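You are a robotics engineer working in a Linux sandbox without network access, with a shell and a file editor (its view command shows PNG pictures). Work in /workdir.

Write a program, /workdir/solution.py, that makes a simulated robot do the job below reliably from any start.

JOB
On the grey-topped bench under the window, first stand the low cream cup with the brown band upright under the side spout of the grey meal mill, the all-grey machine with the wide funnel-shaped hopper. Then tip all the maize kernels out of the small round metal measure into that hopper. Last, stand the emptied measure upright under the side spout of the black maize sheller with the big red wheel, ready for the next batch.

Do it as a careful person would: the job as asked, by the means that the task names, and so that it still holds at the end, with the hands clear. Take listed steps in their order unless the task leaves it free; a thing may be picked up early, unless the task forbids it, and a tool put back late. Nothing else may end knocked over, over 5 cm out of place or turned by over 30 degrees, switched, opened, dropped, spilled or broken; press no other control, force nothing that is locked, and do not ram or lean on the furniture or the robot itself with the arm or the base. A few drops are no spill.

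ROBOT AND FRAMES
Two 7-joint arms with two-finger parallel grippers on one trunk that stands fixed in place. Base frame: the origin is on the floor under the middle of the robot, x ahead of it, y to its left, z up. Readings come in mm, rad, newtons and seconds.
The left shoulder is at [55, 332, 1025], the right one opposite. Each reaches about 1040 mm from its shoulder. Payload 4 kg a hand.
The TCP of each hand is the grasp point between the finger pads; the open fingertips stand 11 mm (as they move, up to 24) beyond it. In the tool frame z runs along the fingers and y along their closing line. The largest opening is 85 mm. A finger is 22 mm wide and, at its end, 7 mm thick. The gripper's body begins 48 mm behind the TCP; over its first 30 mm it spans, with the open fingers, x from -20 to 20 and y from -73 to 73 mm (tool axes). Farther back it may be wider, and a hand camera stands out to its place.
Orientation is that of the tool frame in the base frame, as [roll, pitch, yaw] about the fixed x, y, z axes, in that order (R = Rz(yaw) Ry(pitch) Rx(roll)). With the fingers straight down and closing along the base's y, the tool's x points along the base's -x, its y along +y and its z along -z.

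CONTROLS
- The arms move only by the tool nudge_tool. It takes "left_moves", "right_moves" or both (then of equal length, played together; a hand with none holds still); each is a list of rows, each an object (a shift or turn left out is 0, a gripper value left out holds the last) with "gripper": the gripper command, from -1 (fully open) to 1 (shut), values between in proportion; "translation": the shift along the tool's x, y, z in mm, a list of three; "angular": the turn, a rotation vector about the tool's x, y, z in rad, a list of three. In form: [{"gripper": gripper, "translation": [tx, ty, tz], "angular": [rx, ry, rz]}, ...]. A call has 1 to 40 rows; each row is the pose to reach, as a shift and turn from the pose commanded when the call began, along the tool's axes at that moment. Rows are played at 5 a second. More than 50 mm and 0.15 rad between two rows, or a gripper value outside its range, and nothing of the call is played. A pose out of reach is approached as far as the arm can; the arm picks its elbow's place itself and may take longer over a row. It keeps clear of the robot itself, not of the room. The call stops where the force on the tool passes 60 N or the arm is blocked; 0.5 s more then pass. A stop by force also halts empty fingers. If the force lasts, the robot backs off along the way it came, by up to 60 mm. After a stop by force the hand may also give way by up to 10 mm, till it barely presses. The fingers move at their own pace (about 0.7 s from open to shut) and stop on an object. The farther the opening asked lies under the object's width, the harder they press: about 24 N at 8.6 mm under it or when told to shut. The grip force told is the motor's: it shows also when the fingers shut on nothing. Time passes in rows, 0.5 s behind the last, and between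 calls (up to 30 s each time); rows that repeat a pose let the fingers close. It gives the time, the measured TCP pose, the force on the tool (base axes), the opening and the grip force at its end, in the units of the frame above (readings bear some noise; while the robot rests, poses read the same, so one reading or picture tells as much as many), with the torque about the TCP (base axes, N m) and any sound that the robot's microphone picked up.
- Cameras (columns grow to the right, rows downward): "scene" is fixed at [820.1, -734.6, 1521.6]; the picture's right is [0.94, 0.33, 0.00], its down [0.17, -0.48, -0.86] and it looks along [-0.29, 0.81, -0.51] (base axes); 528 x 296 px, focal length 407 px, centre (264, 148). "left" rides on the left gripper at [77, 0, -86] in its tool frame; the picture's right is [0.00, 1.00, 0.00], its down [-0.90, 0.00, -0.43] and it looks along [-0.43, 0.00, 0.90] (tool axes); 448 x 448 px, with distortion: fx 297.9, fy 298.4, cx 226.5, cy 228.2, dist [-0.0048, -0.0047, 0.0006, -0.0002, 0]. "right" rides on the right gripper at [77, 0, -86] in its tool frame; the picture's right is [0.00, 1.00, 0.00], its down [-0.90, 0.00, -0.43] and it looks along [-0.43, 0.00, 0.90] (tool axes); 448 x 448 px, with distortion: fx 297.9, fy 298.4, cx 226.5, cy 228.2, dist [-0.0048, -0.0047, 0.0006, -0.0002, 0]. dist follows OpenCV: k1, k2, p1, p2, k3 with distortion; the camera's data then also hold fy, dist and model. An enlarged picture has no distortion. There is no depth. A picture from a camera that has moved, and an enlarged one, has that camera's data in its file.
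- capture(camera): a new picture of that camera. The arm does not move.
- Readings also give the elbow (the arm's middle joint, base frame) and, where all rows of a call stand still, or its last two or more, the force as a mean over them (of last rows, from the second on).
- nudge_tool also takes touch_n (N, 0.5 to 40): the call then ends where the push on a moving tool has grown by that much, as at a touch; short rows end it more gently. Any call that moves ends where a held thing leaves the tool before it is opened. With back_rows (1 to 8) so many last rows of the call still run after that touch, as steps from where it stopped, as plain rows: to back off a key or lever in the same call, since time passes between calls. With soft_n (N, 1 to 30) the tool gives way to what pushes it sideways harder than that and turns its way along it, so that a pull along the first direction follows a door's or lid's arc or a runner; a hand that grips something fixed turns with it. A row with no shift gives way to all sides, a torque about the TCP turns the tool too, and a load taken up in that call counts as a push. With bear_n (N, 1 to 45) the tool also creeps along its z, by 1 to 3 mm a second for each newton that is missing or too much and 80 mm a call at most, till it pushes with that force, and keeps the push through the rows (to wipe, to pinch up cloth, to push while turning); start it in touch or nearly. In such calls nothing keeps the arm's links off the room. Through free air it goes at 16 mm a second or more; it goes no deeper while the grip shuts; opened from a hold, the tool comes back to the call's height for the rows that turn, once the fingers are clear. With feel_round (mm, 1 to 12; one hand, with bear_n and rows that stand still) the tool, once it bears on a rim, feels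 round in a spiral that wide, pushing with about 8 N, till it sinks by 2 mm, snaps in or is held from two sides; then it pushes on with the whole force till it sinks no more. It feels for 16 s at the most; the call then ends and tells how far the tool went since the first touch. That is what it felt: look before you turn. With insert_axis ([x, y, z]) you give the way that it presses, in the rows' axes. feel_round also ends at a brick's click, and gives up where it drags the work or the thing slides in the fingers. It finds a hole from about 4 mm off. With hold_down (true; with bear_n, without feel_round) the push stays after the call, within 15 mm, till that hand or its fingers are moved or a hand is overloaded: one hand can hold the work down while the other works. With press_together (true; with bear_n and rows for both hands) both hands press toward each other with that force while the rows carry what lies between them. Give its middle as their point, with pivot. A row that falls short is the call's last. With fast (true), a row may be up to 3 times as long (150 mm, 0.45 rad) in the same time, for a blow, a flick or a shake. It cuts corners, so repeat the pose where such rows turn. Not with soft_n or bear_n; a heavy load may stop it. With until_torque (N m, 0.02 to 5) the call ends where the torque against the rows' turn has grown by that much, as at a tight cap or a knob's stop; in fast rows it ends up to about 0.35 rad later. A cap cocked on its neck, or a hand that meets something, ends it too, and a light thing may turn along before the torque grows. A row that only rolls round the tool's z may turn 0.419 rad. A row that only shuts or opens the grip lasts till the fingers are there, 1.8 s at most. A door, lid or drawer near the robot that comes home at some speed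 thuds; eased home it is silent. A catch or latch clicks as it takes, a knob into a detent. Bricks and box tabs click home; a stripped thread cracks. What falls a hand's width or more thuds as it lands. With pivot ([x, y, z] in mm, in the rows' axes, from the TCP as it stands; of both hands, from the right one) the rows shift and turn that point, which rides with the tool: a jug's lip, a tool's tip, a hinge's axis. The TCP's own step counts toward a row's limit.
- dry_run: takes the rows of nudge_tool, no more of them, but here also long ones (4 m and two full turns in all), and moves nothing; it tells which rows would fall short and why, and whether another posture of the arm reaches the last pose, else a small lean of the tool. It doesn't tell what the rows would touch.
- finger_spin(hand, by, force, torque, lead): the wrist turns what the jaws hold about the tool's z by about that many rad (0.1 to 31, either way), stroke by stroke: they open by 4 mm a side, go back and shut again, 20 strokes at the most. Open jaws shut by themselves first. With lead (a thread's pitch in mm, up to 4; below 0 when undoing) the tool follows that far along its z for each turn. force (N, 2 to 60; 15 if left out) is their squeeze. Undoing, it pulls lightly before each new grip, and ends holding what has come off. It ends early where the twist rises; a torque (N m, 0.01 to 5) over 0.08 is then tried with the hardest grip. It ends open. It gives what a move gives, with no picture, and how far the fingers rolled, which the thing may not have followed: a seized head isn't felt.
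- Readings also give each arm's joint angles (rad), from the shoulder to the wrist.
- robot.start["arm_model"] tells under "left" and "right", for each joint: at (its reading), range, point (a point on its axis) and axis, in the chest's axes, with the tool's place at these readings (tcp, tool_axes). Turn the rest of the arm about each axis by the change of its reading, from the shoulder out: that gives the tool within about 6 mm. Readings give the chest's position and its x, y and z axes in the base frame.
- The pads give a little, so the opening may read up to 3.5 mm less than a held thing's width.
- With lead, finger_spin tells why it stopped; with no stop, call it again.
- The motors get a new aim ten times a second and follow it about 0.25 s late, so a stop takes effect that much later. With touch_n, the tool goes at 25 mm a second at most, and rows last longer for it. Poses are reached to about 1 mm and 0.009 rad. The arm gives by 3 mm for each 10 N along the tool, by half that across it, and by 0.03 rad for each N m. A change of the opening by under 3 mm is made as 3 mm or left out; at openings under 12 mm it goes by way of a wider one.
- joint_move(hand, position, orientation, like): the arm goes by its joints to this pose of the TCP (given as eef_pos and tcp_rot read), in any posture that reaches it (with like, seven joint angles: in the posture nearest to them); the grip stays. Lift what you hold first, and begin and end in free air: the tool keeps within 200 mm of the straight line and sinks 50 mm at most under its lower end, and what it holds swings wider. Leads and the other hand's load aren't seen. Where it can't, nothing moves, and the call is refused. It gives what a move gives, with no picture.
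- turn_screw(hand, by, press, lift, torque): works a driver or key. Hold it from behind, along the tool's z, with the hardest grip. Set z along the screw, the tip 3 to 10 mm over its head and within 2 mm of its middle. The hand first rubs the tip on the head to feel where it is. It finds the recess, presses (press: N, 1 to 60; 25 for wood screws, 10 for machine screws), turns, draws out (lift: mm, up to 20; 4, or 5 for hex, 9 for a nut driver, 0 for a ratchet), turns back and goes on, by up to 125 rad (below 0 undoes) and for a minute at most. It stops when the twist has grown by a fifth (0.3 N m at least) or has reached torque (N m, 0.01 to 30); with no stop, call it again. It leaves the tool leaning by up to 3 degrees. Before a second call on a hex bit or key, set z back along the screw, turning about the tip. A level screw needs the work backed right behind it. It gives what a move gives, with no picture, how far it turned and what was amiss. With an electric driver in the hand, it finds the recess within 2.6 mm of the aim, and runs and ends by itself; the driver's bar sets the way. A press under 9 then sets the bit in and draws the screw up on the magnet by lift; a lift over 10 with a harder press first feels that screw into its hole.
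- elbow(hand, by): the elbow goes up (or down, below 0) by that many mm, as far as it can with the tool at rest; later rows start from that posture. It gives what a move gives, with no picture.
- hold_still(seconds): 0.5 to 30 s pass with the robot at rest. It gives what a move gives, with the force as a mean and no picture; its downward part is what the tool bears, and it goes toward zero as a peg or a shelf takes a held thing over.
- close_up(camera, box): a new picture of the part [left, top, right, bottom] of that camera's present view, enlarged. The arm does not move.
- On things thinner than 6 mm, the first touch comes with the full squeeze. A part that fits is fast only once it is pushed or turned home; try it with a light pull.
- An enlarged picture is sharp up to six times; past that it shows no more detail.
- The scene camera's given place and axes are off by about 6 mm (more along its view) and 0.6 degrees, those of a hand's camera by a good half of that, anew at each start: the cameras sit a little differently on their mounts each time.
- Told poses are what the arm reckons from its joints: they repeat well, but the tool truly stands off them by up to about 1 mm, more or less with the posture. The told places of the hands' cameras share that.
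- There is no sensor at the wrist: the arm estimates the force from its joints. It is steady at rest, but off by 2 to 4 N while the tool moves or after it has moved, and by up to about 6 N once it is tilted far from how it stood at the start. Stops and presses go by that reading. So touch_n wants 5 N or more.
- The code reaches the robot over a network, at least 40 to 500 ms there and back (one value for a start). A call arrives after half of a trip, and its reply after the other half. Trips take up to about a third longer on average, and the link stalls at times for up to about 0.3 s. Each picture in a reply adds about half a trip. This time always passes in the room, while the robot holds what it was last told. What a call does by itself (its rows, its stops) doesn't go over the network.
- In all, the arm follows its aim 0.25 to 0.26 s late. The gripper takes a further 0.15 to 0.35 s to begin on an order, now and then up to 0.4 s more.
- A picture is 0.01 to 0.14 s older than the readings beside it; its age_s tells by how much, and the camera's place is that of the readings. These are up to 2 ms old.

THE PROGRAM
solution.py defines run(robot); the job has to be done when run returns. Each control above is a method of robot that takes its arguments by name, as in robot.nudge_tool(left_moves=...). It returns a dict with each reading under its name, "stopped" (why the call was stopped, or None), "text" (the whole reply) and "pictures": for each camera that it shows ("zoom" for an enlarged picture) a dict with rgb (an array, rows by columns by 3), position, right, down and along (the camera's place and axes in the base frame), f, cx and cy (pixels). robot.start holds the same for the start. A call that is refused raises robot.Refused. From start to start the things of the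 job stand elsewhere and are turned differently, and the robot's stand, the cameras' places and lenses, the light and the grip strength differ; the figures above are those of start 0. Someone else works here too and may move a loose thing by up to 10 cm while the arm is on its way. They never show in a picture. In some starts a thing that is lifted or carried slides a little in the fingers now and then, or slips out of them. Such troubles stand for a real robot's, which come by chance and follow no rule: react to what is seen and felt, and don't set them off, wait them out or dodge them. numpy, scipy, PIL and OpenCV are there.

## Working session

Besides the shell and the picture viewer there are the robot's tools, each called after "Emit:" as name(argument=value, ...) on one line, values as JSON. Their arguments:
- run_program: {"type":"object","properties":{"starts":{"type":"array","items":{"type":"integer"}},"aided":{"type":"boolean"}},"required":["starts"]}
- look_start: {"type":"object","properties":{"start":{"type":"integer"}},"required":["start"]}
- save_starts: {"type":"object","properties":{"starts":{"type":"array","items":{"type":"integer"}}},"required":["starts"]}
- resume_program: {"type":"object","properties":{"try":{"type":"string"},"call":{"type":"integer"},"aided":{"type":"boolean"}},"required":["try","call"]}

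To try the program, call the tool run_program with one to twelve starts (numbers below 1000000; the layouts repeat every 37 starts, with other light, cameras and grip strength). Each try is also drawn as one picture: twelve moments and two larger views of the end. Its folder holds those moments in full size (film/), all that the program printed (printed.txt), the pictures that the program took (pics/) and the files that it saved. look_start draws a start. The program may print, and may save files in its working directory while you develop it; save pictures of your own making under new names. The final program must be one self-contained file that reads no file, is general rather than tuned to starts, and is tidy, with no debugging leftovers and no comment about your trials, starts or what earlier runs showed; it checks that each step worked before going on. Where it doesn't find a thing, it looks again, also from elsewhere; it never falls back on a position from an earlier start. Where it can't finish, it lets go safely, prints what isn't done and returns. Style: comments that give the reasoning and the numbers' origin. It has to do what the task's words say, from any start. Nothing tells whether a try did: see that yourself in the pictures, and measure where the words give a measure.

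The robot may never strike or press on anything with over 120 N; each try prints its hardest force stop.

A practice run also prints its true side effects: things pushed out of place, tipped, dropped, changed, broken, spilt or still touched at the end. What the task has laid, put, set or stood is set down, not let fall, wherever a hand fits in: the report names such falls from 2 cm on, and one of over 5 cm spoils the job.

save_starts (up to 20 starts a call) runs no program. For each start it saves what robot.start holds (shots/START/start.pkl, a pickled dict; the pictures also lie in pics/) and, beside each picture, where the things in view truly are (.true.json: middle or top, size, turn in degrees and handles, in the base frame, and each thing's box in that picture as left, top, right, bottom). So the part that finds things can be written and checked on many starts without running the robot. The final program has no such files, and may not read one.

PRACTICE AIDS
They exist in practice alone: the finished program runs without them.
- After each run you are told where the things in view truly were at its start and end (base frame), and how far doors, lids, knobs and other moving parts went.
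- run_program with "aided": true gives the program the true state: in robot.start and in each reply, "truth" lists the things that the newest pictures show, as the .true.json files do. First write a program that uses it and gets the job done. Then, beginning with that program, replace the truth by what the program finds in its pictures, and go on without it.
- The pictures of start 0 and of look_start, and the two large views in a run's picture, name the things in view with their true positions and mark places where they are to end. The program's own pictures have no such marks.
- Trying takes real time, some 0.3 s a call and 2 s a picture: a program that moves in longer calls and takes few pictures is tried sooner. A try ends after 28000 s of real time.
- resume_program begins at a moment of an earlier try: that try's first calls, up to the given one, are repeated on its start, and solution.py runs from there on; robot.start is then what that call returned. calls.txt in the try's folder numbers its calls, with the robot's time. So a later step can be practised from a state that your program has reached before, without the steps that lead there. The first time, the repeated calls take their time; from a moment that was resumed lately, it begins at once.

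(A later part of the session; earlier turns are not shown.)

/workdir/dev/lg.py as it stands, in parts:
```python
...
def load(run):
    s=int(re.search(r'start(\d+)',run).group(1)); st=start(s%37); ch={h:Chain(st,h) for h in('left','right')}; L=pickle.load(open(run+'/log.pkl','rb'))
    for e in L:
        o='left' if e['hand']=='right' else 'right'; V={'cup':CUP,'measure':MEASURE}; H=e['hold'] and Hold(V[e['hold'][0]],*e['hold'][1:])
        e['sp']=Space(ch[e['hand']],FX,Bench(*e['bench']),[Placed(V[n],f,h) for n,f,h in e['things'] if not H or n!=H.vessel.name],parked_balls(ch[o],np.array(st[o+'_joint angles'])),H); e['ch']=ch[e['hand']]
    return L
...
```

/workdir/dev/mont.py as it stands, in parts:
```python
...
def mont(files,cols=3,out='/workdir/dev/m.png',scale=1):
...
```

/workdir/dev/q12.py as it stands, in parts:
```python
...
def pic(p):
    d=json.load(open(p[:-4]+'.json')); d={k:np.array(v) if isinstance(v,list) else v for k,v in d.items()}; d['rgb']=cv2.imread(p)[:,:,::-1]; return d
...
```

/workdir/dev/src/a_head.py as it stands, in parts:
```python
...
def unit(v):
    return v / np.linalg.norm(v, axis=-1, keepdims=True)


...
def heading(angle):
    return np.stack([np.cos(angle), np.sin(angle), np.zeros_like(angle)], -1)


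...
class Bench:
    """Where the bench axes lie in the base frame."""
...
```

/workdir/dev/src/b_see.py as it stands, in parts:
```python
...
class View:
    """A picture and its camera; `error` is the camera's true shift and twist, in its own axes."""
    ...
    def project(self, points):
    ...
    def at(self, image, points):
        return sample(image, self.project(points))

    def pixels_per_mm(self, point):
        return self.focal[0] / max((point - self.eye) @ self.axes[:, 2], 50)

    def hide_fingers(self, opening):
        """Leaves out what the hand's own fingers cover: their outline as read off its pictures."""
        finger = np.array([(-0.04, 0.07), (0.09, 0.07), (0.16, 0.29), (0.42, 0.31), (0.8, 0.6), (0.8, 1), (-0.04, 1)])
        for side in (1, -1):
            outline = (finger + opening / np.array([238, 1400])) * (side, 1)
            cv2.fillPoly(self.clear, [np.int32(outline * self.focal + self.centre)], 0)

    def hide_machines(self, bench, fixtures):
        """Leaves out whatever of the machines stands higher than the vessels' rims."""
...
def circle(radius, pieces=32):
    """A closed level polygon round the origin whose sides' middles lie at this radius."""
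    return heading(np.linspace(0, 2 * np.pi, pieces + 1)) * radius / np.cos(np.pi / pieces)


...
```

```bash
cd /workdir/dev; cat src/d_plan.py src/e_look.py
```

```text
# ------------------------------------------------------------------------------------------------
# Planning. The arms reach between and over the machines and the robot doesn't keep its links off
# the room, so whole postures are planned and then played as short joint moves.
# ------------------------------------------------------------------------------------------------
LEVER = np.array([900, 900, 550, 600, 300, 320, 130.0])     # mm that the hand moves per rad of each joint
LEAST_GAP = 6.0         # the balls are some 5 to 10 mm fatter than the arm, so this still leaves room
WIDE_GAP = 35.0         # kept on the way, wherever the ends of a move allow it
LIFT = 18.0             # off the bench, yet under both spouts (110 and 125 mm over it)
LEANS = np.radians([5, 20, 35, 48, 56, 63, 70])


def stride(a, b):
    return np.linalg.norm((b - a) * LEVER, axis=-1)


class Route:
    """Finds a way between two postures (RRT-Connect, then shortened); an upright vessel stays so."""

    def __init__(self, space, start, goal, wide):
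        self.space, self.chain, self.start, self.goal, self.wide = space, space.chain, start, goal, wide
        self.ends, rots = self.chain.pose(np.array([start, goal]))
        upright = space.hold is not None and rots[0, 2] @ space.hold.axes[:, 2] > 0.9
        self.up = space.hold.axes[:, 2] if upright else None
        self.end_gaps = space.gap(np.array([start, goal]))

    def free_run(self, q):
        """For lines (..., steps, 7) of finely spaced postures: how many of each are free from its start."""
        flat = q.reshape(-1, 7)
        # Near its ends a way can't be much freer than they are; from there the margin grows.
        away = np.linalg.norm(self.chain.pose(flat)[0][:, None] - self.ends, axis=-1)
        need = np.maximum(self.end_gaps - 2 + self.wide / 250 * np.maximum(away - 40, 0),
                          np.minimum(self.end_gaps - 2 + away / 3, LEAST_GAP / 2))
        need = np.minimum(need.min(1), self.wide)
        free = ((self.space.gap(flat) >= need) & (self.chain.slack(flat) > JOINT_SLACK / 2)).reshape(q.shape[:-1])
        free[..., 1:] &= stride(q[..., :-1, :], q[..., 1:, :]) < 60
        free[..., 0] = True
        return np.cumprod(free, -1).sum(-1)

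    def toward(self, a, b):
        """The postures from a toward b as far as they are free, and whether they get there."""
        q = np.linspace(a, b, int(stride(a, b) / 14) + 2)
        if self.up is not None:
            q = self.chain.level(q, self.up)
        count = self.free_run(q)
        return q[:count], count == len(q)

    def spokes(self, node):
        """Straight tool moves on from a node, level or rising: these find the way out of a slot."""
        flat = heading(around(8) + RANDOM.uniform(0, 1))
        directions = np.r_[flat, unit(flat + 0.4 * UP), unit(flat + 1.2 * UP), UP[None]]
        pos, rot = self.chain.pose(node[-1])
        lines = [np.tile(node[-1], (len(directions), 1))]
        for distance in range(10, 220, 10):
            lines.append(self.chain.solve(lines[-1], pos + distance * directions, rot, 1)[0])
        lines = np.stack(lines, 1)
        counts = self.free_run(lines)
        if self.up is not None:
            counts = np.minimum(counts, np.cumprod(self.chain.pose(lines.reshape(-1, 7))[1][:, 2].dot(self.up)
                                                   .reshape(len(lines), -1) > 0.999, 1).sum(1))
        return [np.r_[node, lines[k, 1:counts[k] * 5 // 6]] for k in np.argsort(-counts)[:10] if counts[k] > 3]

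    def search(self, rounds=200):
        way, there = self.toward(self.start, self.goal)
        if there:
            return way
        # A node is the whole way to it from its tree's root.
        trees = [[root[None]] + self.spokes(root[None]) for root in (self.start, self.goal)]

        def grow(tree, target):
            nearest = tree[(stride(np.array([node[-1] for node in tree]), target)
                            * RANDOM.uniform(1, 1.5, len(tree))).argmin()]
            way, there = self.toward(nearest[-1], target)
            way = way if there else way[:max(1, len(way) * 3 // 4)]
            node = np.r_[nearest, way[1:]]
            if len(way) > 2:
                tree.append(node)
            return node, there

        for k in range(rounds):
            tree, other = trees[k % 2], trees[1 - k % 2]
            if k % 10 in (4, 5):
                tree += self.spokes(tree[RANDOM.integers(len(tree))])
            if k % 4 < 2:
                first = tree[RANDOM.integers(len(tree))]
            else:
                share = RANDOM.uniform(-0.1, 1.1)
                target = self.start + share * (self.goal - self.start) + RANDOM.normal(0, 0.2 + k / rounds, 7)
                first, _ = grow(tree, np.clip(target, self.chain.low + 0.15, self.chain.high - 0.15))
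            second, there = grow(other, first[-1])
            if there:
                way = np.r_[first, second[-2::-1]]
                return self.shorten(way[::-1] if k % 2 else way)
        return None

    def shorten(self, way):
        for _ in range(70):
            i, j = np.sort(RANDOM.choice(len(way), 2, replace=False))
            cut, there = self.toward(way[i], way[j])
            if there and stride(cut[:-1], cut[1:]).sum() < stride(way[i:j], way[i + 1:j + 1]).sum() - 1:
                way = np.r_[way[:i], cut, way[j + 1:]]
        return way

    def waypoints(self, way):
        """Few postures such that straight joint moves between them stay free and close to the way."""
        gaps, picked, i = self.space.gap(way), [], 0
        while i < len(way) - 1:
            reach = np.flatnonzero(np.abs(way[i:] - way[i]).max(1) > 0.7)
            j = max(i + 1, i + reach[0] - 1 if len(reach) else len(way) - 1)
            while j > i + 1:
                straight = np.linspace(way[i], way[j], j - i + 1)
                level = self.up is None or (self.chain.pose(straight)[1] @ self.up)[:, 2].min() > np.cos(0.08)
                least = min(gaps[i:j + 1].min(), self.wide)
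                if level and self.space.gap(straight).min() > least - 0.15 * abs(least) - 0.5:
                    break
                j = i + max(1, (j - i) * 3 // 4)
            picked.append(way[j])
            i = j
        return picked


def find_route(space, start, goal, wide=WIDE_GAP):
    for share in (1, 0.6, 0.35):
        route = Route(space, start, goal, wide * share)
        way = route.search()
        if way is not None:
            return route.waypoints(way)
    return None


def comfort(chain, q):
    """A bonus, in mm of clearance, for postures in which the arm can follow small corrections."""
    elbow_height = chain.frames(q)[0][:, 3, 2]
    return -(40 * np.maximum(0.3 - chain.slack(q), 0) + 30 * np.maximum(0.55 - q[:, 3], 0)
             + 0.03 * np.maximum(1150 - elbow_height, 0))


@dataclass
class Options:
    """Postures for one step, with the least clearance along that step and a value for each."""
    q: np.ndarray
    gap: np.ndarray
    value: np.ndarray
    detail: np.ndarray

    @classmethod
    def rate(cls, chain, q, gap, detail, bonus=0.0):
        value = 1.6 * np.minimum(gap, 18) + 0.3 * np.clip(gap - 18, 0, 25) + comfort(chain, q) + bonus
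        keep = gap >= LEAST_GAP
        return cls(q[keep], gap[keep], value[keep], detail[keep])

    def ranked(self, start, count=3):
        """Indices of the best few, a long way from `start` counted against each."""
        return unlike(self.value - effort(start, self.q), self.q, count)


def effort(a, b):
    """What a move between postures costs, in mm of clearance."""
    change = np.abs(a - b)
    return 2.5 * change.max(-1) + 0.8 * change.sum(-1)


def unlike(worth, q, count):
    """Indices of the postures of most worth, each well apart from those before it."""
    picked = []
    while len(picked) < count and np.isfinite(worth).any():
        picked.append(worth.argmax())
        worth = np.where(np.abs(q - q[worth.argmax()]).max(1) < 0.45, -np.inf, worth)
    return picked


def pinch_options(empty, laden, hold, foot, axes=LEVEL, yaws=around(72)):
    """Postures for holding a vessel that rests at `foot`; their detail is its yaw about its own axis.

    Each is checked with the hand drawn back out of the vessel and with the vessel lifted.
    """
    chain = empty.chain
    pos, rot = hold.tool_pose(foot, axes @ turn(2, yaws))
    q, index = chain.postures(pos, rot)
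    gap = np.where(q[:, 3] > 0.25, empty.gap(q), -np.inf)
    keep = gap >= LEAST_GAP
    q, index = q[keep], index[keep]
    pos, rot, gap = pos[index], rot[index], np.minimum(gap[keep], laden.gap(q, standing=True))
    for space, shift in ((empty, rot @ hold.lead() / 2), (empty, rot @ hold.lead()), (laden, LIFT * UP)):
        moved, reached = chain.solve(q, pos + shift, rot, 4)
        there = space.gap(moved, standing=True)
        gap = np.where(reached & (chain.slack(moved) > JOINT_SLACK), np.minimum(gap, there), -np.inf)
    return Options.rate(chain, q, gap, yaws[index])


# Kernels begin to run at about 75 degrees; from there the steps are small, so that they trickle.
TILTS = np.radians([0, 16, 32, 47, 62, 74, 84, 93, 102, 111, 120, 129])


def pour_pose(hold, hopper, style, tilt):
    """Tool poses in a pour. A style is (lip's place on the rim, direction, swing per tilt, extra height)."""
    lip, direction, swing, extra = style.T
    direction = direction + swing * (tilt - np.pi / 2)
    axes = turn(2, direction) @ turn(1, tilt) @ turn(2, -lip)
    # The lip stays 20 mm short of the hopper's axis, as the kernels fly on by about that much. It is as
    # low as the measure's base allows, which hangs under it until the measure lies flat.
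    height = 17 + extra + MEASURE.height * max(np.cos(tilt), -0.1) + 10 * (tilt < 1)
    target = hopper - 20 * heading(direction) + height[:, None] * UP
    return hold.tool_pose(target - apply(axes, MEASURE.radius * heading(lip) + MEASURE.height * UP), axes)


def pour_options(space, hopper):
    """Postures from which the held measure can be poured; their detail is the posture at each tilt."""
    chain, hold = space.chain, space.hold
    # The lip lies on the side away from the fingers, so no kernel can lodge on them.
    away = np.sign((hold.axes.T @ hold.foot)[1])
    styles = np.array([(away * lip, direction, away * swing, extra) for lip in np.radians([35, 55, 75])
                       for direction in around(18) for swing in (0, -0.5) for extra in (0, 12)])
    # The last tilt is the hardest to reach, so the pour is planned backward from it.
    q, index = chain.postures(*pour_pose(hold, hopper, styles, TILTS[-1]), np.radians([-70, -35, 0, 35, 70]))
    steps, styles, gap = q[:, None], styles[index], space.gap(q)
    for tilt in TILTS[-2::-1]:
        steps, styles, gap = (array[gap >= LEAST_GAP] for array in (steps, styles, gap))
        q, reached = chain.solve(steps[:, 0], *pour_pose(hold, hopper, styles, tilt), 4)
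        follows = reached & (chain.slack(q) > JOINT_SLACK) & (q[:, 3] > 0.3) & (np.abs(q - steps[:, 0]).max(1) < 0.7)
        gap = np.where(follows, np.minimum(gap, space.gap(q)), -np.inf)
        steps = np.concatenate([q[:, None], steps], 1)
    bonus = (comfort(chain, steps.reshape(-1, 7)).reshape(-1, len(TILTS)).min(1) - 0.4 * styles[:, 3]
             - 2 * np.abs(np.diff(steps, axis=1)).max(2).sum(1))
    return Options.rate(chain, steps[:, 0], gap, steps, bonus)


def handle_room(space, goal, handles):
    """A penalty for each way that the handle of a cup standing at `goal` may point."""
    room = space.fixtures.distance(space.bench.from_base(goal + handle_middle(handles))) - HANDLE_RADIUS
    return np.where(room < LEAST_GAP + 3, -np.inf, np.minimum(room - 18, 0))


@dataclass
class Plan:
    """One arm's way to take a vessel, perhaps pour it out, and stand it elsewhere."""
    hand: str
    hold: Hold
    stops: list         # postures: at the pinch, at the start of the pour if there is one, at the goal
    result: Placed
    value: float

    @property
    def pours(self):
        return len(self.stops) == 3


def plans_for(hand, start, space_with, thing, goal, hopper=None):
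    """Plans for taking `thing`, pouring it out (if a hopper is given) and standing it at `goal`."""
    empty, plans = space_with(None), []
    for lean in LEANS:
        for side in (1, -1):
            hold = pinch(thing.vessel, lean, side)
            laden = space_with(hold)
            yaws = around(72)
            if thing.handle is not None:
                # The outer finger and the hand behind it need this arc of the rim free of the handle.
                from_pinch = wrap(side * (thing.handle - yaws) - np.pi / 2)
                yaws = yaws[(from_pinch < -0.9) | (from_pinch > 1.2)]
            # Only the arm needs room here, however close to something the vessel may stand.
            picks = pinch_options(empty, empty, hold, thing.foot, thing.axes, yaws)
            places = pinch_options(empty, laden, hold, goal) if len(picks.q) else picks
            pours = pour_options(laden, hopper) if len(places.q) and hopper is not None else places
            if not len(pours.q):
                continue
            if hopper is None:
                worth = places.value - effort(picks.q[:, None], places.q)
                if thing.handle is not None:
                    worth += handle_room(empty, goal, thing.handle - picks.detail[:, None] + places.detail)
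            else:
                onward = places.value - effort(pours.q[:, None], places.q)
                worth = pours.value + onward.max(1) - effort(picks.q[:, None], pours.q)
            # Around 50 degrees the pads lie deep on the wall and the hand is still clear of the spouts.
            total = picks.value - effort(start, picks.q) / 2 + worth.max(1) - 12 * abs(lean - 0.9)
            for i in unlike(total, picks.q, 2):
                j = worth[i].argmax()
                k = j if hopper is None else onward[j].argmax()
                held = hold if thing.handle is None else replace(hold, handle=thing.handle - picks.detail[i])
                stops = [picks.q[i]] + ([] if hopper is None else [pours.q[j]]) + [places.q[k]]
                plans.append(Plan(hand, held, stops, held.placed(goal, places.detail[k]), total[i]))
    return plans


def shifted(chain, q, shift):
    """The posture next to q with the tool moved by `shift`."""
    pos, rot = chain.pose(q)
    return chain.solve(q, pos + shift, rot)[0][0]


CAMERA_PLACE = np.array([77.0, 0, -86])                     # on the hand, in tool axes
CAMERA_AXES = np.array([[0, 1, 0], [-0.9026, 0, -0.4305], [-0.4305, 0, 0.9026]]).T


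def lookouts(space, targets, distances, slant):
    """Postures for looking down on the targets; their detail is the share of them that each shows.

    The camera stands within `distances` of their middle and up to about `slant` off the vertical.
    """
    count = 900
    middle = (targets.min(0) + targets.max(0)) / 2
    back = unit(UP + heading(RANDOM.uniform(0, 2 * np.pi, count)) * np.tan(slant) * np.sqrt(RANDOM.random((count, 1))))
    eye = middle + back * RANDOM.uniform(*distances, (count, 1))
    right = unit(np.cross(heading(RANDOM.uniform(0, 2 * np.pi, count)), back))
    # The fingers hide the picture's lower corners, so the camera aims a little under the middle.
    axes = np.stack([right, np.cross(right, back), -back], -1) @ turn(0, -RANDOM.uniform(0, 0.35, count))
    rot = axes @ CAMERA_AXES.T
    q, index = space.chain.postures(eye - rot @ CAMERA_PLACE, rot, np.radians([-50, -25, 0, 25, 50]))
    sights = targets - eye[:, None]
    x, y, z = np.moveaxis(sights @ axes, -1, 0)
    framed = (np.abs(x) < 0.68 * z) & (y > -0.7 * z) & (y < np.where(np.abs(x) < 0.27 * z, 0.6, 0.12) * z)
    rays = targets[:, None] - unit(sights)[:, :, None] * np.arange(25, 300, 14)[:, None]
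    shown = framed & (space.fixtures.distance(space.bench.from_base(rays)) > -3).all(-1)
    gap = space.gap(q) - 2 * LEAST_GAP
    return Options.rate(space.chain, q, gap, shown.mean(1)[index])
```

```bash
cd /workdir/dev; sed -n 1,270p src/f_job.py
```

```text
# ------------------------------------------------------------------------------------------------
# Doing the job
# ------------------------------------------------------------------------------------------------
class Setback(Exception):
    """A step didn't go as planned; looking again and planning anew may mend it."""


class Replan(Setback):
    """Nothing went wrong, but the rest of the step has to be planned from how things are now."""


class Arm:
    """One arm with its hand and the hand's camera."""

    def __init__(self, robot, hand):
        self.robot, self.hand, self.chain = robot, hand, Chain(robot.start, hand)
        self.read(robot.start)
        self.home = self.q
        self.hold = None
        self.camera_error = None

    def read(self, reply):
        self.q = np.array(reply[f'{self.hand}_joint angles'])
        self.pos = np.array(reply[f'{self.hand}_eef_pos'])
        self.rot = Rotation.from_euler('xyz', reply[f'{self.hand}_tcp_rot']).as_matrix()
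        self.opening = reply[f'{self.hand}_grip_width']

    def check(self, reply, may_touch=False):
        self.read(reply)
        if self.hold is not None and not self.grips():
            raise Setback(f'the {self.hold.vessel.name} has slipped out of the fingers')
        if reply['stopped'] and not may_touch:
            raise Setback(reply['stopped'])
        return reply['stopped'] is not None

    def grips(self):
        """Whether there is a wall between the shut fingers: it keeps them 3 to 13 mm apart."""
        return 0.8 < self.opening < 18

    def go(self, q, halvings=4):
        """Moves straight by the joints, in halves where the robot wouldn't make the move as it is.

        It tends to refuse a move, or to end it in another posture, if the elbow sinks by 60 mm or more.
        """
        elbow = self.chain.frames(np.linspace(self.q, q, 5))[0][:, 3, 2]
        if elbow[0] - elbow.min() < 40 or not halvings:
            pos, rot = self.chain.pose(q)
            with suppress(self.robot.Refused):
                self.check(self.robot.joint_move(hand=self.hand, position=pos.tolist(), like=q.tolist(),
                                                 orientation=Rotation.from_matrix(rot).as_euler('xyz').tolist()))
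                if np.abs(self.q - q).max() > 0.7:
                    raise Setback('the arm took another posture than the planned one')
                return
        if not halvings:
            raise Setback('the robot refuses a move')
        for part in ((self.q + q) / 2, q):
            self.go(part, halvings - 1)

    def slide(self, shift, step=12, touch=None):
        """Moves the tool in a straight line. With `touch` it stops at that force, and tells if it did."""
        rows = np.linspace(0, shift @ self.rot, min(int(np.linalg.norm(shift) / step) + 2, 41))[1:]
        moves = {f'{self.hand}_moves': [{'translation': row.tolist()} for row in rows]}
        limit = {} if touch is None else {'touch_n': touch}
        return self.check(self.robot.nudge_tool(**moves, **limit), may_touch=touch is not None)

    def grip(self, opening):
        self.read(self.robot.nudge_tool(**{f'{self.hand}_moves': [{'gripper': 1 - 2 * opening / FULL_OPENING}]}))

    def picture(self):
        return self.robot.capture(camera=self.hand)['pictures'][self.hand]

    def held_at(self):
        """Where the middle of the held vessel's base is."""
        return self.pos + self.rot @ self.hold.foot


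# In bench axes: where a vessel might stand, the open stretch behind the machines, and more to look at.
BENCH_PLACES = grid(np.arange(-150, 392, 4.0), np.arange(-250, 620, 4.0), BENCH_TOP)
OPEN_STRETCH = grid(np.linspace(60, 360, 4), np.linspace(30, 450, 4), BENCH_TOP + 65).reshape(-1, 3)
PATCHES = np.array([(u, v, BENCH_TOP) for u, v in ((270, 120), (200, -120), (-20, 130), (200, 480), (-40, -130))])
NEARBY = grid(np.arange(-21, 22, 3.0), np.arange(-21, 22, 3.0), 0.0)
SURE_FIT, LIKELY_FIT = 0.62, 0.38       # a rim anywhere (clutter reaches 0.58), and a rim where one is expected
# A spout is 20 mm across and the narrower mouth 76 mm, so all falls in up to 28 mm off the spout's axis.
# A vessel is put right from 15 mm on, provided that it can be taken again.
WELL_UNDER, STILL_UNDER = 15.0, 26.0


class Job:
    def __init__(self, robot):
        self.robot, self.fixtures = robot, Fixtures()
        self.arms = {hand: Arm(robot, hand) for hand in ('left', 'right')}
        self.arm = self.arms['left']    # the arm at work; the other stays where it started
        self.bench = None
        self.things = {}                # each vessel as it was last seen or set down
        self.doubted = {CUP, MEASURE}   # those that have to be seen before the job goes on
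        self.leeway = {CUP: WELL_UNDER, MEASURE: WELL_UNDER}
        self.plan = None
        self.poured = False             # the measure was seen empty after a pour
        self.kernels_seen = False       # in the hopper
        self.bite = None                # how far the fingertips reach under the held vessel's rim
        self.opening_seen = None        # the fingers' opening at the last look at the held vessel
        self.mishaps = 0                # setbacks since the held vessel was taken
        self.regrips = 0

    # -- Moving ------------------------------------------------------------------------------------
    def space(self, arm, loose, hold=None):
        other = next(other for other in self.arms.values() if other is not arm)
        return Space(arm.chain, self.fixtures, self.bench, loose, parked_balls(other.chain, other.home), hold)

    def others(self, vessel):
        return [thing for thing in self.things.values() if thing.vessel is not vessel]

    def travel(self, goals):
        """Takes the arm to the first of these postures to which there is a free way; returns its index."""
        arm = self.arm
        if arm.hold is None and abs(arm.opening - OPENING) > 5:
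            arm.grip(OPENING)
        if arm.hold is not None and arm.held_at()[2] < BENCH_TOP + LIFT - 3:    # it has slid down
            arm.slide(UP * (BENCH_TOP + LIFT - arm.held_at()[2]), touch=15)
        space = self.space(arm, self.others(arm.hold and arm.hold.vessel), arm.hold)
        # Until a hand's camera has seen the bench, its place may be 40 mm off.
        measured = any(each.camera_error is not None for each in self.arms.values())
        for index, goal in enumerate(goals):
            way = find_route(space, arm.q, goal, WIDE_GAP if measured else WIDE_GAP + 40)
            if way is not None:
                self.follow(way, space)
                return index
        raise Setback('there is no free way for the arm')

    def follow(self, way, space):
        arm = self.arm
        for before, q in zip([arm.q] + way, way):
            # Where two joints' axes line up the arm may share a turn between them in its own way.
            planned, actual = (space.gap(np.linspace(start, q, 16)).min() for start in (before, arm.q))
            if actual < min(planned - 4, 0.6 * planned, 20):
                raise Replan
            arm.go(q)
            # A vessel that slides changes how much of its curved wall lies between the pads.
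            if arm.hold is not None and abs(arm.opening - self.opening_seen) > 0.7 and self.look_at_hold() > 5:
                raise Replan

    def use(self, hand):
        if self.arm.hand != hand and np.abs(self.arm.q - self.arm.home).max() > 0.1:
            self.travel([self.arm.home])
        self.arm = self.arms[hand]
        if self.arm.camera_error is None:
            self.survey()

    # -- Looking -----------------------------------------------------------------------------------
    def view(self, picture=None):
        view = View(picture or self.arm.picture(), self.arm.camera_error)
        view.hide_fingers(self.arm.opening)
        view.hide_machines(self.bench, self.fixtures)
        return view

    def look_at(self, targets, distances, slant, earlier):
        """A picture of the targets, taken from another place and with another turn than the earlier ones."""
        arm = self.arm
        options = lookouts(self.space(arm, self.others(None)), targets, distances, slant)
        pos, rot = arm.chain.pose(options.q)
        worth = options.value - effort(arm.q, options.q) + 150 * options.detail
        for picture in earlier:
            apart = np.linalg.norm(pos + rot @ CAMERA_PLACE - picture['position'], axis=1)
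            worth -= 40 * np.maximum(rot[:, :, 1] @ picture['right'], -0.3) + 30 * np.maximum(1 - apart / 200, 0)
        self.travel(options.q[unlike(worth, options.q, 3)])
        arm.grip(FULL_OPENING)
        return arm.picture()

    def find_bench(self):
        """The bench's rough place from the scene camera; failing that, from the raised hands as well."""
        bench, score = rough_bench(View(self.robot.capture(camera='scene')['pictures']['scene']))
        if score < 2.4:     # the bench scores 2.5 to 4, chance likenesses up to 2.35
            for arm in self.arms.values():
                arm.slide(UP * (1330 - arm.pos[2]), step=30)
                arm.home = arm.q
            pictures = [self.robot.capture(camera=name)['pictures'][name] for name in ('scene', 'left', 'right')]
            bench, score = max((rough_bench(View(picture)) for picture in pictures), key=lambda pair: pair[1])
        self.bench = bench

    def survey(self):
        """Two views of the bench fix its place and the camera's error, and mostly show both vessels."""
        front = [(BENCH_FRONT, v, BENCH_TOP) for v in (100, 250)]
        targets = self.bench.to_base(np.r_[HOPPER_RIM[::4] + 5 * UP, INLET_RIM[::4] + 5 * UP, OPEN_STRETCH, front])
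        pictures = []
        for slant in (0.45, 0.7):
            pictures.append(self.look_at(targets, (480, 620), slant, pictures))
        views = [View(picture) for picture in pictures]
        for view in views:
            view.hide_fingers(FULL_OPENING)
        bench, error, fit = fine_bench(views, self.bench)
        if fit < 0.3:
            raise Setback('the mill and the sheller are not where they seemed to be')
        self.bench, self.arm.camera_error = bench, error
        for picture in pictures:
            self.note(self.view(picture))

    def note(self, view):
        """Takes the doubted vessels' places from a view, as far as it shows them."""
        for vessel in list(self.doubted):
            last = self.things.get(vessel)
            fit, foot = find_vessel(view, vessel, self.bench.to_base(BENCH_PLACES), expected=False)
            if fit < SURE_FIT:
                fit, foot = (0, None) if last is None else find_vessel(view, vessel, on_bench(last.foot) + NEARBY)
                if fit < (SURE_FIT + LIKELY_FIT) / 2:
                    continue
            thing = Placed(vessel, foot)
            if vessel is CUP:
                signs = handle_signs(view, foot)
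                if signs.max() > 0.45:      # the handle gives 0.5 to 0.9, other things up to 0.4
                    thing.handle = HANDLE_WAYS[signs.argmax()]
                elif last is not None and np.linalg.norm(foot - last.foot) < 15:
                    thing.handle = last.handle
            elif shows_kernels(view, foot + UP * vessel.height, vessel.radius):
                self.poured = False
            self.things[vessel] = thing
            if vessel is MEASURE or thing.handle is not None:
                self.doubted.remove(vessel)

    def search(self):
        """Looks for a doubted vessel: from several sides where it was last, then all over the bench."""
        vessel, pictures = CUP if CUP in self.doubted else MEASURE, []
        middles = [None] * 3 + list(self.bench.to_base(PATCHES)) + [None]
        rings = np.concatenate([circle(radius, 8)[1:] for radius in (40, 55, 130)]) + UP * vessel.height
        for middle in middles:
            if middle is None and vessel not in self.things:
                continue
            targets = rings + (on_bench(self.things[vessel].foot) if middle is None else middle)
            targets = targets[self.fixtures.distance(self.bench.from_base(targets)) > 5]
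            pictures.append(self.look_at(targets, (280, 480), 0.85, pictures[-2:] if middle is None else []))
            self.note(self.view(pictures[-1]))
            # Once it is empty, the measure may have fallen over without harm.
            if self.doubted == {MEASURE} and self.poured and len(pictures) % 3 == 0:
                places = self.bench.to_base(BENCH_PLACES[::2, ::2])
                if fallen := find_fallen([self.view(picture) for picture in pictures], places):
                    self.things[MEASURE], self.doubted = fallen, set()
            if vessel not in self.doubted:
                return
        self.use('left' if self.arm.hand == 'right' else 'right')
        raise Setback(f'the {vessel.name} is not to be seen on the bench')

    def look_at_hold(self):
        """Corrects the hold by how far the vessel has slid or swung in the fingers; returns the change."""
        arm, taken = self.arm, self.plan.hold
        self.opening_seen = arm.opening
        rim = rim_of(taken.vessel) @ taken.axes.T + taken.foot
        shift, swing, fit = find_shift(self.view(), rim, arm.pos, arm.rot)
        if fit < 0.42:      # too much of the rim is hidden to tell
            return 0
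        self.bite = taken.vessel.height - (swing.inv().apply(FINGERTIP - shift) - taken.foot) @ taken.axes[:, 2]
        # A swing is 10 degrees at most; the vessel is carried on as it is, and only its middle is put right.
        middle = taken.foot + taken.axes[:, 2] * taken.vessel.height / 2
        before, arm.hold = arm.hold, replace(taken, foot=taken.foot + swing.apply(middle) + shift - middle)
        return np.linalg.norm(arm.hold.foot - before.foot)

    def hold_is_poor(self):
        """Whether so little of the wall is left between the pads that the vessel should be taken anew.

        A fresh pinch is 17 mm deep or more, and the wall's curve then keeps the pads 6 mm or more apart.
        After three fresh pinches, another promises no more than the one in hand.
        """
        poor = self.regrips < 3 and (self.bite < 8 or self.arm.opening < 4)
        self.regrips += poor
        return poor

    def look_into_hopper(self):
        throat = self.hopper() - 60 * UP
        view = View(self.look_at(throat + circle(20, 8)[1:] + 30 * UP, (250, 400), 0.35, []), self.arm.camera_error)
        return shows_kernels(view, throat, 35)
```

```bash
cd /workdir/dev; sed -n 271,530p src/f_job.py; cat src/z_debug.py
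```

```text
    # -- Choosing ----------------------------------------------------------------------------------
    def goal(self, vessel):
        return self.bench.to_base((*vessel.spout, BENCH_TOP))

    def hopper(self):
        return self.bench.to_base(UP * HOPPER_RIM_Z)

    def in_place(self, vessel):
        thing = self.things.get(vessel)
        return thing is not None and np.linalg.norm(thing.foot - self.goal(vessel)) < self.leeway[vessel]

    def plans(self, thing, loose, aside=None):
        """Workable plans, best first, for a vessel's step of the job, or for standing it `aside`."""
        pour = thing.vessel is MEASURE and aside is None and not self.poured
        goal, plans = self.goal(thing.vessel) if aside is None else aside, []
        for hand, arm in self.arms.items():
            plans += plans_for(hand, arm.q, partial(self.space, arm, loose), thing, goal, self.hopper() if pour else None)
        for plan in sorted(plans, key=lambda plan: -plan.value - 5 * (plan.hand == self.arm.hand))[:6]:
            arm = self.arms[plan.hand]
            first, last = (shifted(arm.chain, plan.stops[k], LIFT * UP) for k in (0, -1))
            stops = [first, *plan.stops[1:-1], last]
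            if all(find_route(self.space(arm, loose, plan.hold), a, b) for a, b in zip(stops, stops[1:])):
                yield plan

    def free_places(self, loose):
        """Places on the open bench with room all round, those in the gap between the machines first."""
        places = grid(np.arange(40, 301, 65.0), np.arange(-70, 321, 65.0), BENCH_TOP).reshape(-1, 3)
        places = places[self.fixtures.distance(places + 50 * UP) > 90]
        places = self.bench.to_base(places[np.argsort(np.linalg.norm(places[:, :2] - (150, 125), axis=1))])
        return [place for place in places if all(np.linalg.norm(place - thing.foot) > 150 for thing in loose)]

    def choose(self, vessel):
        """The next move for this vessel's step of the job.

        A hold that can take it from a tight place may not fit under the spout, or the other vessel may be
        in the way. Then one of them is first stood aside, where a direct plan is known to follow.
        """
        thing, (other,) = self.things[vessel], self.others(vessel)
        for plan in self.plans(thing, [other]):
            return plan
        if self.leeway[vessel] < np.linalg.norm(thing.foot - self.goal(vessel)) < STILL_UNDER:
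            self.leeway[vessel] = STILL_UNDER + 2
            raise Replan
        if not self.in_place(other.vessel) and any(self.plans(thing, [])):
            for place in self.free_places([thing, other]):
                if any(self.plans(thing, [replace(other, foot=place)])):
                    for plan in self.plans(other, [thing], place):
                        return plan
        for place in self.free_places([other])[:8]:
            for plan in islice(self.plans(thing, [other], place), 2):
                if any(self.plans(plan.result, [other])):
                    return plan
        raise Setback(f'neither arm can take the {vessel.name} to its place')

    # -- Handling ----------------------------------------------------------------------------------
    def pick(self):
        """Pinches the planned vessel's wall and lifts it, after a last look from just above its rim."""
        arm, hold, q = self.arm, self.plan.hold, self.plan.stops[0]
        vessel, thing, (pos, rot) = hold.vessel, self.things[hold.vessel], arm.chain.pose(q)
        self.travel([shifted(arm.chain, q, rot @ hold.lead())])
        planned = pos + rot @ hold.foot
        fit, foot = find_vessel(self.view(), vessel, planned + NEARBY, thing.axes)
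        # Far and near views agree within 7 mm. If not, it has been moved, and may be turned or moving still.
        if fit < LIKELY_FIT or np.linalg.norm(foot - planned) > 14:
            raise Setback(f'the {vessel.name} is no longer where it stood')
        thing.foot, pos = foot, pos + foot - planned
        if self.space(arm, self.others(vessel)).gap(shifted(arm.chain, q, foot - planned))[0] < LEAST_GAP - 3:
            raise Setback(f'the {vessel.name} stands where this hold has no room')
        arm.slide(pos + rot @ hold.lead() - arm.pos)
        if arm.slide(pos - arm.pos, touch=10):
            raise Setback(f'the fingers met something on their way round the wall of the {vessel.name}')
        arm.grip(0)
        if not arm.grips():
            arm.grip(OPENING)
            raise Setback(f'the fingers missed the wall of the {vessel.name}')
        arm.hold, self.bite, self.mishaps = hold, np.inf, 0
        arm.slide(LIFT * UP)
        self.look_at_hold()
        if thing.upright and self.hold_is_poor():
            self.let_go()
            raise Setback(f'the {vessel.name} slid in the fingers and was set down again')

    def pour(self):
        """Tips the held measure out over the hopper, rights it, and looks whether it is empty."""
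        arm = self.arm
        for again in (False, True):
            options = pour_options(self.space(arm, self.others(MEASURE), arm.hold), self.hopper())
            best = options.ranked(arm.q)
            steps = options.detail[best[self.travel(options.q[best])]]
            if again or self.look_at_hold() < 5:
                break
        if self.hold_is_poor():
            self.set_aside()
            raise Setback('the measure slid in the fingers and was set down again')
        reached = 0
        try:
            for reached, q in enumerate(steps[1:], 1):
                arm.go(q)
            arm.check(self.robot.hold_still(seconds=1))
        finally:
            for q in steps[:reached][::-1]:
                arm.go(q)
        self.look_at_hold()
        self.poured = not shows_kernels(self.view(), arm.held_at() + UP * MEASURE.height, MEASURE.radius)
        if not self.poured:
            raise Setback('kernels are left in the measure')

    def place(self, goal):
        """Carries the held vessel to `goal`, lowers it till it stands, lets go, and looks at it."""
        arm, vessel = self.arm, self.arm.hold.vessel
        empty = self.space(arm, self.others(vessel))
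        for hold in (arm.hold, self.plan.hold):     # the second, should the first leave the hand no room
            options = pinch_options(empty, self.space(arm, empty.loose, hold), hold, goal)
            if hold.handle is not None:
                options.value += handle_room(empty, goal, hold.handle + options.detail)
            best = options.ranked(arm.q)
            if best:
                break
        arm.hold = hold
        self.travel([shifted(arm.chain, q, LIFT * UP) for q in options.q[best]])
        self.look_at_hold()
        across = (goal - arm.held_at()) * (1, 1, 0)
        if empty.gap(shifted(arm.chain, arm.q, across - LIFT * UP))[0] > LEAST_GAP - 2:
            arm.slide(across)
        self.let_go()
        fit, foot = find_vessel(self.view(), vessel, self.things[vessel].foot + NEARBY)
        if fit < LIKELY_FIT:
            self.doubted.add(vessel)
        else:
            self.things[vessel].foot = foot

    def let_go(self):
        """Lowers the held vessel onto the bench by touch, opens the fingers and draws them out."""
        arm = self.arm
        # The force reading drifts by some newtons, so a touch well above the bench is tried again, harder.
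        # If that stops too, the vessel may have slid down unseen, but by no more than the pinch is deep.
        for touch, early in ((6, 12), (10, 26)):
            arm.slide(UP * (BENCH_TOP - 10 - arm.held_at()[2]), step=4, touch=touch)
            if arm.held_at()[2] < BENCH_TOP + early:
                break
        else:
            raise Setback(f'the {arm.hold.vessel.name} met something above the bench')
        ahead = arm.rot @ arm.hold.axes[:, 0]
        self.things[arm.hold.vessel] = arm.hold.placed(on_bench(arm.held_at()), np.arctan2(ahead[1], ahead[0]))
        arm.hold = None
        arm.grip(OPENING)
        arm.slide(arm.rot @ self.plan.hold.lead())

    def set_aside(self):
        """Stands the held vessel on the nearest free place that the arm can reach."""
        places = self.free_places(self.others(self.arm.hold.vessel))
        for place in sorted(places, key=lambda place: np.linalg.norm(place - self.arm.held_at())):
            if self.arm.hold is not None:
                with suppress(Setback):
                    self.place(place)

    def recover(self):
        """After a setback: goes on with a vessel that is still held, or gets the empty hand clear.

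        At the second setback with one hold, the vessel is stood aside to be taken another way.
        """
        arm = self.arm
        if arm.hold is not None:
            arm.grip(0)
            if arm.grips():
                self.mishaps += 1
                if self.mishaps >= 2:
                    self.set_aside()
                return
            self.things[arm.hold.vessel] = Placed(arm.hold.vessel, on_bench(arm.held_at()))
            arm.hold = None
        self.doubted |= {vessel for vessel in (CUP, MEASURE) if not self.in_place(vessel)}
        if self.plan is not None and arm.pos[2] < BENCH_TOP + 90:
            ways = np.array([arm.rot @ self.plan.hold.lead(), 30 * UP])
            gaps = self.space(arm, []).gap(np.array([shifted(arm.chain, arm.q, way) for way in ways]))
            arm.slide(ways[0] if gaps[0] > min(gaps[1], LEAST_GAP) else ways[1], touch=20)

    # -- The order of things -----------------------------------------------------------------------
    def undone(self):
        """The steps of the job that aren't known to be done, in their order."""
        steps = {'stand the cup under the spout of the mill': self.in_place(CUP) and CUP not in self.doubted,
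                 'tip the kernels into the hopper': self.poured,
                 'stand the measure under the spout of the sheller':
                     self.in_place(MEASURE) and MEASURE not in self.doubted and self.arm.hold is None}
        return [step for step, done in steps.items() if not done]

    def advance(self):
        """Does the next thing that is due."""
        if not self.things and self.arm.camera_error is None:
            self.find_bench()
            middle = self.bench.to_base(OPEN_STRETCH.mean(0))
            self.use(min(self.arms, key=lambda hand: np.linalg.norm(self.arms[hand].chain.shoulder - middle)))
        elif self.arm.camera_error is None:
            self.survey()
        elif self.arm.hold is not None:
            if self.plan.pours and not self.poured:
                self.pour()
            self.place(self.plan.result.foot)
        elif self.doubted:
            self.search()
        else:
            self.plan = self.choose(MEASURE if self.in_place(CUP) else CUP)
            self.use(self.plan.hand)
            self.pick()

    def last_look(self):
        """Looks at all three results, as the hand or somebody else may have moved a vessel since."""
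        self.kernels_seen = self.look_into_hopper()
        self.doubted = {CUP, MEASURE}
        while self.doubted:
            self.search()

    def withdraw(self):
        """Stands down whatever is still held and takes the arm back to where it started."""
        if self.arm.hold is not None:
            self.set_aside()
        if self.arm.hold is None and self.bench is not None:
            self.travel([self.arm.home])


def on_bench(point):
    return np.array([*point[:2], BENCH_TOP])


def run(robot):
    job, setbacks, checked = Job(robot), 0, False
    # A plain run takes five or six rounds; the limits only end one that gets nowhere.
    for _ in range(80):
        if setbacks == 15 or (checked and not job.undone()):
            break
        try:
            if job.undone():
                checked = False
                job.advance()
            else:
                job.last_look()
                checked = True
        except Replan:
            continue
        except (Setback, robot.Refused) as trouble:
            print(f'Setback: {trouble}.')
            setbacks += 1
            with suppress(Setback, robot.Refused):
                job.recover()
    for _ in range(3):
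        with suppress(Setback, robot.Refused):
            job.withdraw()
            break
    if job.undone():
        print('Not done: ' + '; '.join(job.undone()) + '.')
    elif not job.kernels_seen:
        print('Both vessels are in place and the measure is empty, but no kernels were seen in the hopper.')
    else:
        print('The job is done.')


import time as _time
def _wrap(cls,name,after):
    f=getattr(cls,name)
    def g(self,*a,**k):
        t=_time.time(); r=f(self,*a,**k); after(self,a,r,_time.time()-t); return r
    setattr(cls,name,g)
def _b(j,p): return np.round(j.bench.from_base(p)[:2]).astype(int).tolist()
def _things(j): return ' '.join(f"{t.vessel.name[0]}{_b(j,t.foot)}{'' if t.handle is None else int(np.degrees(wrap(t.handle-j.bench.yaw)))}{'' if t.upright else 'L%d'%np.degrees(wrap(np.arctan2(*t.axes[1::-1,2])-j.bench.yaw))}{'?' if t.vessel in j.doubted else ''}".replace(' ','') for t in j.things.values())
_T=[0]
_wrap(Arm,'read',lambda s,a,r,t:_T.__setitem__(0,a[0].get('time',0)))
_F=[]
def _p(*a):
    _F.append(' '.join(map(str,(f'{_T[0]:4.0f}',*a))))
    if _J and type(_J[0].robot).__name__=='Fake': print(_F[-1])
    else: open('dbg.txt','w').write('\n'.join(_F)+'\n')
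_wrap(Job,'survey',lambda s,a,r,t:_p('survey',s.arm.hand,_things(s)))
_wrap(Job,'search',lambda s,a,r,t:_p('search',_things(s)))
_wrap(Job,'choose',lambda s,a,r,t:_p('choose',r.hold.vessel.name,r.hand,'lean',round(np.degrees(np.arccos(-r.hold.axes[2,2]))),'to',_b(s,r.result.foot),'val',round(r.value),f'{t:.0f}s'))
_wrap(Job,'look_at_hold',lambda s,a,r,t:(r==0 or r>3) and _p('  hold',np.round(s.arm.hold.foot-s.plan.hold.foot).astype(int),f'bite {s.bite:.0f}' if r else 'unseen'))
_wrap(Job,'place',lambda s,a,r,t:_p('placed',_things(s)))
_wrap(Setback,'__init__',lambda s,a,r,t:type(_J[0].robot).__name__!='Fake' and _p('SETBACK',str(a[0])[:70] if a else 'replan'))
_W=[0]
def _w(s,a,r,t):
    if getattr(s,'hold',None) is not None and abs(s.opening-_W[0])>0.6: _p('    w',_W[0],'>',s.opening,'z',round(s.held_at()[2]-800))
    _W[0]=s.opening
_wrap(Arm,'read',_w)
import pickle as _pk
_LOG=[]; _J=[]
class _Spy:
    def __init__(s,r): s.r=r
    def __getattr__(s,n): return getattr(s.r,n)
    def joint_move(s,**k):
        j=_J[0]; a=j.arms[k['hand']]; e=dict(t=_T[0],t1=_T[0],hand=a.hand,q0=a.q,q1=a.q,q=np.array(k['like']),hold=a.hold and (a.hold.vessel.name,a.hold.foot,a.hold.axes,a.hold.handle),bench=(j.bench.x,j.bench.y,j.bench.yaw),things=[(t.vessel.name,t.foot,t.handle) for t in j.things.values()])
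        try:
            r=s.r.joint_move(**k); e.update(q1=np.array(r[a.hand+'_joint angles']),t1=r['time'],w=r[a.hand+'_grip_width'])
            if r['stopped']: e['err']=r['stopped']
            return r
        except Exception as x: e['err']=str(x); _p('refused'); raise
        finally:
            _LOG.append(e)
            if type(s.r).__name__!='Fake': _pk.dump(_LOG,open('log.pkl','wb'))
def _init(s,a,r,t):
    _J.append(s)
    for x in s.arms.values(): x.robot=_Spy(x.robot)
_wrap(Job,'__init__',_init)
```

```bash
cd /workdir/dev; cat q16.py; cat ed.py; cat build.sh; cat mont.py; ls ../runs | tail -30; ls ../runs/020_start257 ../runs/020_start257/pics | head -80; nproc
```

```text
from q12 import *
import env
run='../runs/020_start257'; L=load(run); B=Bench(*L[-1]['bench']); T=np.array([715,129,840.]); PL=B.to_base(grid(np.arange(-150,392,8.),np.arange(-250,620,8.),BENCH_TOP))
src=open('src/b_see.py').read(); src=src[src.index('def find_fallen'):src.index('HANDLE_WAYS = ')].replace("    if fits.max() < 0.36:","    INFO[:]=[fits,poses]\n    if 0:"); INFO=[]; exec(src)
Vs=[]
for p in sorted(glob.glob(run+'/pics/*.png')):
    if int(os.path.basename(p).split('_')[0])<120 or 'scene' in p: continue
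    V=View(pic(p)); V.hide_fingers(85); V.hide_machines(B,FX); Vs.append(V)
for k in range(0,60,3):
    vs=Vs[k:k+3]; t=time.time(); r=find_fallen(vs,PL); f,P=INFO; ok=np.linalg.norm(P[:,:2]-T[:2],axis=1)<20
    ends=[turn(2,a)@turn(1,np.pi/2) for a in(.26,.26+np.pi)]
    print(k,'vis',np.round(sum(V.at(V.clear,T+circle(45)).mean() for V in vs),1),'true',f[ok].max(initial=0).round(2),'false',f[~ok].max().round(2),(r.foot+35*r.axes[:,2]-T)[:2].round(),r.axes[:2,2],np.round([end_brightness(vs,T+35*a[:,2],a) for a in ends],2),f'{time.time()-t:.0f}s')
def sub(f,a,b,n=1):
    f='/workdir/dev/src/'+{'a':'a_head','b':'b_see','c':'c_kin','d':'d_plan','e':'e_look','f':'f_job','z':'z_debug'}[f]+'.py'
    s=open(f).read(); assert s.count(a)==n,(f,a,s.count(a)); open(f,'w').write(s.replace(a,b))
def span(f,a,b,new):
    f='/workdir/dev/src/'+{'a':'a_head','b':'b_see','c':'c_kin','d':'d_plan','e':'e_look','f':'f_job','z':'z_debug'}[f]+'.py'
    s=open(f).read(); assert s.count(a)==1,(a,s.count(a)); i=s.index(a); j=len(s) if b is None else s.index(b,i); open(f,'w').write(s[:i]+new+s[j:])
#!/bin/bash
cd /workdir/dev; cat src/[a-f]_*.py $1 > ../solution.py; python3 -m py_compile ../solution.py && wc -l ../solution.py
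import cv2,numpy as np,glob,sys
def mont(files,cols=3,out='/workdir/dev/m.png',scale=1):
    ims=[cv2.imread(x) if isinstance(x,str) else x for x in files]
    if scale!=1: ims=[cv2.resize(i,None,fx=scale,fy=scale,interpolation=cv2.INTER_AREA if scale<1 else cv2.INTER_CUBIC) for i in ims]
    h=max(i.shape[0] for i in ims); w=max(i.shape[1] for i in ims)
    rows=-(-len(ims)//cols); M=np.zeros((rows*h,cols*w,3),np.uint8)
    for k,i in enumerate(ims):
        if isinstance(files[k],str): cv2.putText(i,files[k].split('/')[-1][:-4],(3,14),0,0.5,(0,255,0),1)
        M[k//cols*h:k//cols*h+i.shape[0],k%cols*w:k%cols*w+i.shape[1]]=i
    cv2.imwrite(out,M)
if __name__=='__main__':
    mont(sys.argv[3:],int(sys.argv[1]),scale=float(sys.argv[2]))
014_start24
014_start29
014_start6
014_start7
014_start8
015_start20
015_start24
016_start24
017_start20
018_start20
019_start234
019_start236
019_start237
019_start238
019_start239
019_start240
019_start241
019_start243
020_start244
020_start247
020_start248
020_start250
020_start252
020_start253
020_start254
020_start255
020_start256
020_start257
020_start258
020_start260
../runs/020_start257:
calls.txt
dbg.txt
film
film.png
log.pkl
pics
printed.txt
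solution.py

../runs/020_start257/pics:
000_left.json
000_left.png
000_right.json
000_right.png
000_scene.json
000_scene.png
001_scene.json
001_scene.png
010_left.json
010_left.png
019_left.json
019_left.png
033_left.json
033_left.png
040_left.json
040_left.png
053_left.json
053_left.png
059_left.json
059_left.png
073_left.json
073_left.png
080_left.json
080_left.png
085_left.json
085_left.png
113_left.json
113_left.png
114_left.json
114_left.png
122_left.json
122_left.png
128_left.json
128_left.png
137_left.json
137_left.png
144_left.json
144_left.png
149_left.json
149_left.png
154_left.json
154_left.png
159_left.json
159_left.png
164_left.json
164_left.png
170_left.json
170_left.png
189_right.json
189_right.png
195_right.json
195_right.png
201_right.json
201_right.png
208_right.json
208_right.png
214_right.json
214_right.png
220_right.json
220_right.png
224_right.json
224_right.png
230_right.json
230_right.png
238_right.json
238_right.png
245_right.json
245_right.png
251_right.json
2
```

```bash
cd /workdir/dev; cat q12.py | head -30; cat > q17.py <<'E'
from q12 import *
from mont import mont
run='../runs/020_start257'; L=load(run); B=Bench(*L[-1]['bench']); T=np.array([715,129,840.])
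ims=[]
for p in sorted(glob.glob(run+'/pics/*.png')):
    if int(os.path.basename(p).split('_')[0])<120 or 'scene' in p: continue
    P=pic(p); V=View(P); V.hide_fingers(85); V.hide_machines(B,FX)
    if V.at(V.clear,T+circle(45)).mean()<0.7: continue
    c=V.project(T); s=V.pixels_per_mm(T)*85
    M=np.float32([[100/s,0,100-c[0]*100/s],[0,100/s,100-c[1]*100/s]])
    im=cv2.warpAffine(P['rgb'][...,::-1].copy(),M,(200,200),flags=cv2.INTER_CUBIC)
    cv2.putText(im,os.path.basename(p)[:3]+' %.2f'%(unit(V.eye-T)@heading(0.26)),(3,14),0,0.5,(0,255,0),1)
    ims.append(im)
print(len(ims)); mont(ims[:24],6)
E
python3 q17.py
```

```text
from lg import *
import json
NEARBY = grid(np.arange(-21, 22, 3.0), np.arange(-21, 22, 3.0), 0.0)
WIDE = grid(np.arange(-123, 124, 3.0), np.arange(-123, 124, 3.0), 0.0)
def pic(p):
    d=json.load(open(p[:-4]+'.json')); d={k:np.array(v) if isinstance(v,list) else v for k,v in d.items()}; d['rgb']=cv2.imread(p)[:,:,::-1]; return d
def prepinch(run):
    L=load(run); C=[l.split() for l in open(run+'/calls.txt')]; P=[p for p in sorted(glob.glob(run+'/pics/*.png')) if '/000_' not in p]
    caps=[i for i,c in enumerate(C) if c[3]=='capture']
    assert len(caps)==len(P),(len(caps),len(P))
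    for i,p in zip(caps,P):
        if i and C[i-1][3]=='joint_move':
            e=[e for e in L if e['t1']<=float(C[i][1])+.01][-1]
            if e['hold']: continue
            tcp=e['ch'].pose(e['q1'])[0]; n,f,h=min(e['things'],key=lambda t:np.linalg.norm(t[1]-tcp))
            yield p,e,{'cup':CUP,'measure':MEASURE}[n],f
if __name__=='__main__':
  for run in sys.argv[1:]:
    for p,e,v,f in prepinch(run):
        V=View(pic(p)); V.hide_fingers(34); V.hide_machines(Bench(*e['bench']),FX); t=time.time()
        a=find_vessel(V,v,f+NEARBY); b=find_vessel(V,v,f+WIDE)
        print(p[12:-4].replace('/pics',''),v.name[0],f'{a[0]:.2f}',None if a[1] is None else (a[1]-f)[:2].round(),f'{b[0]:.2f}',None if b[1] is None else (b[1]-f)[:2].round(),f'vis {V.at(V.clear,f+rim_of(v)).mean():.2f} {time.time()-t:.1f}s')
65
```

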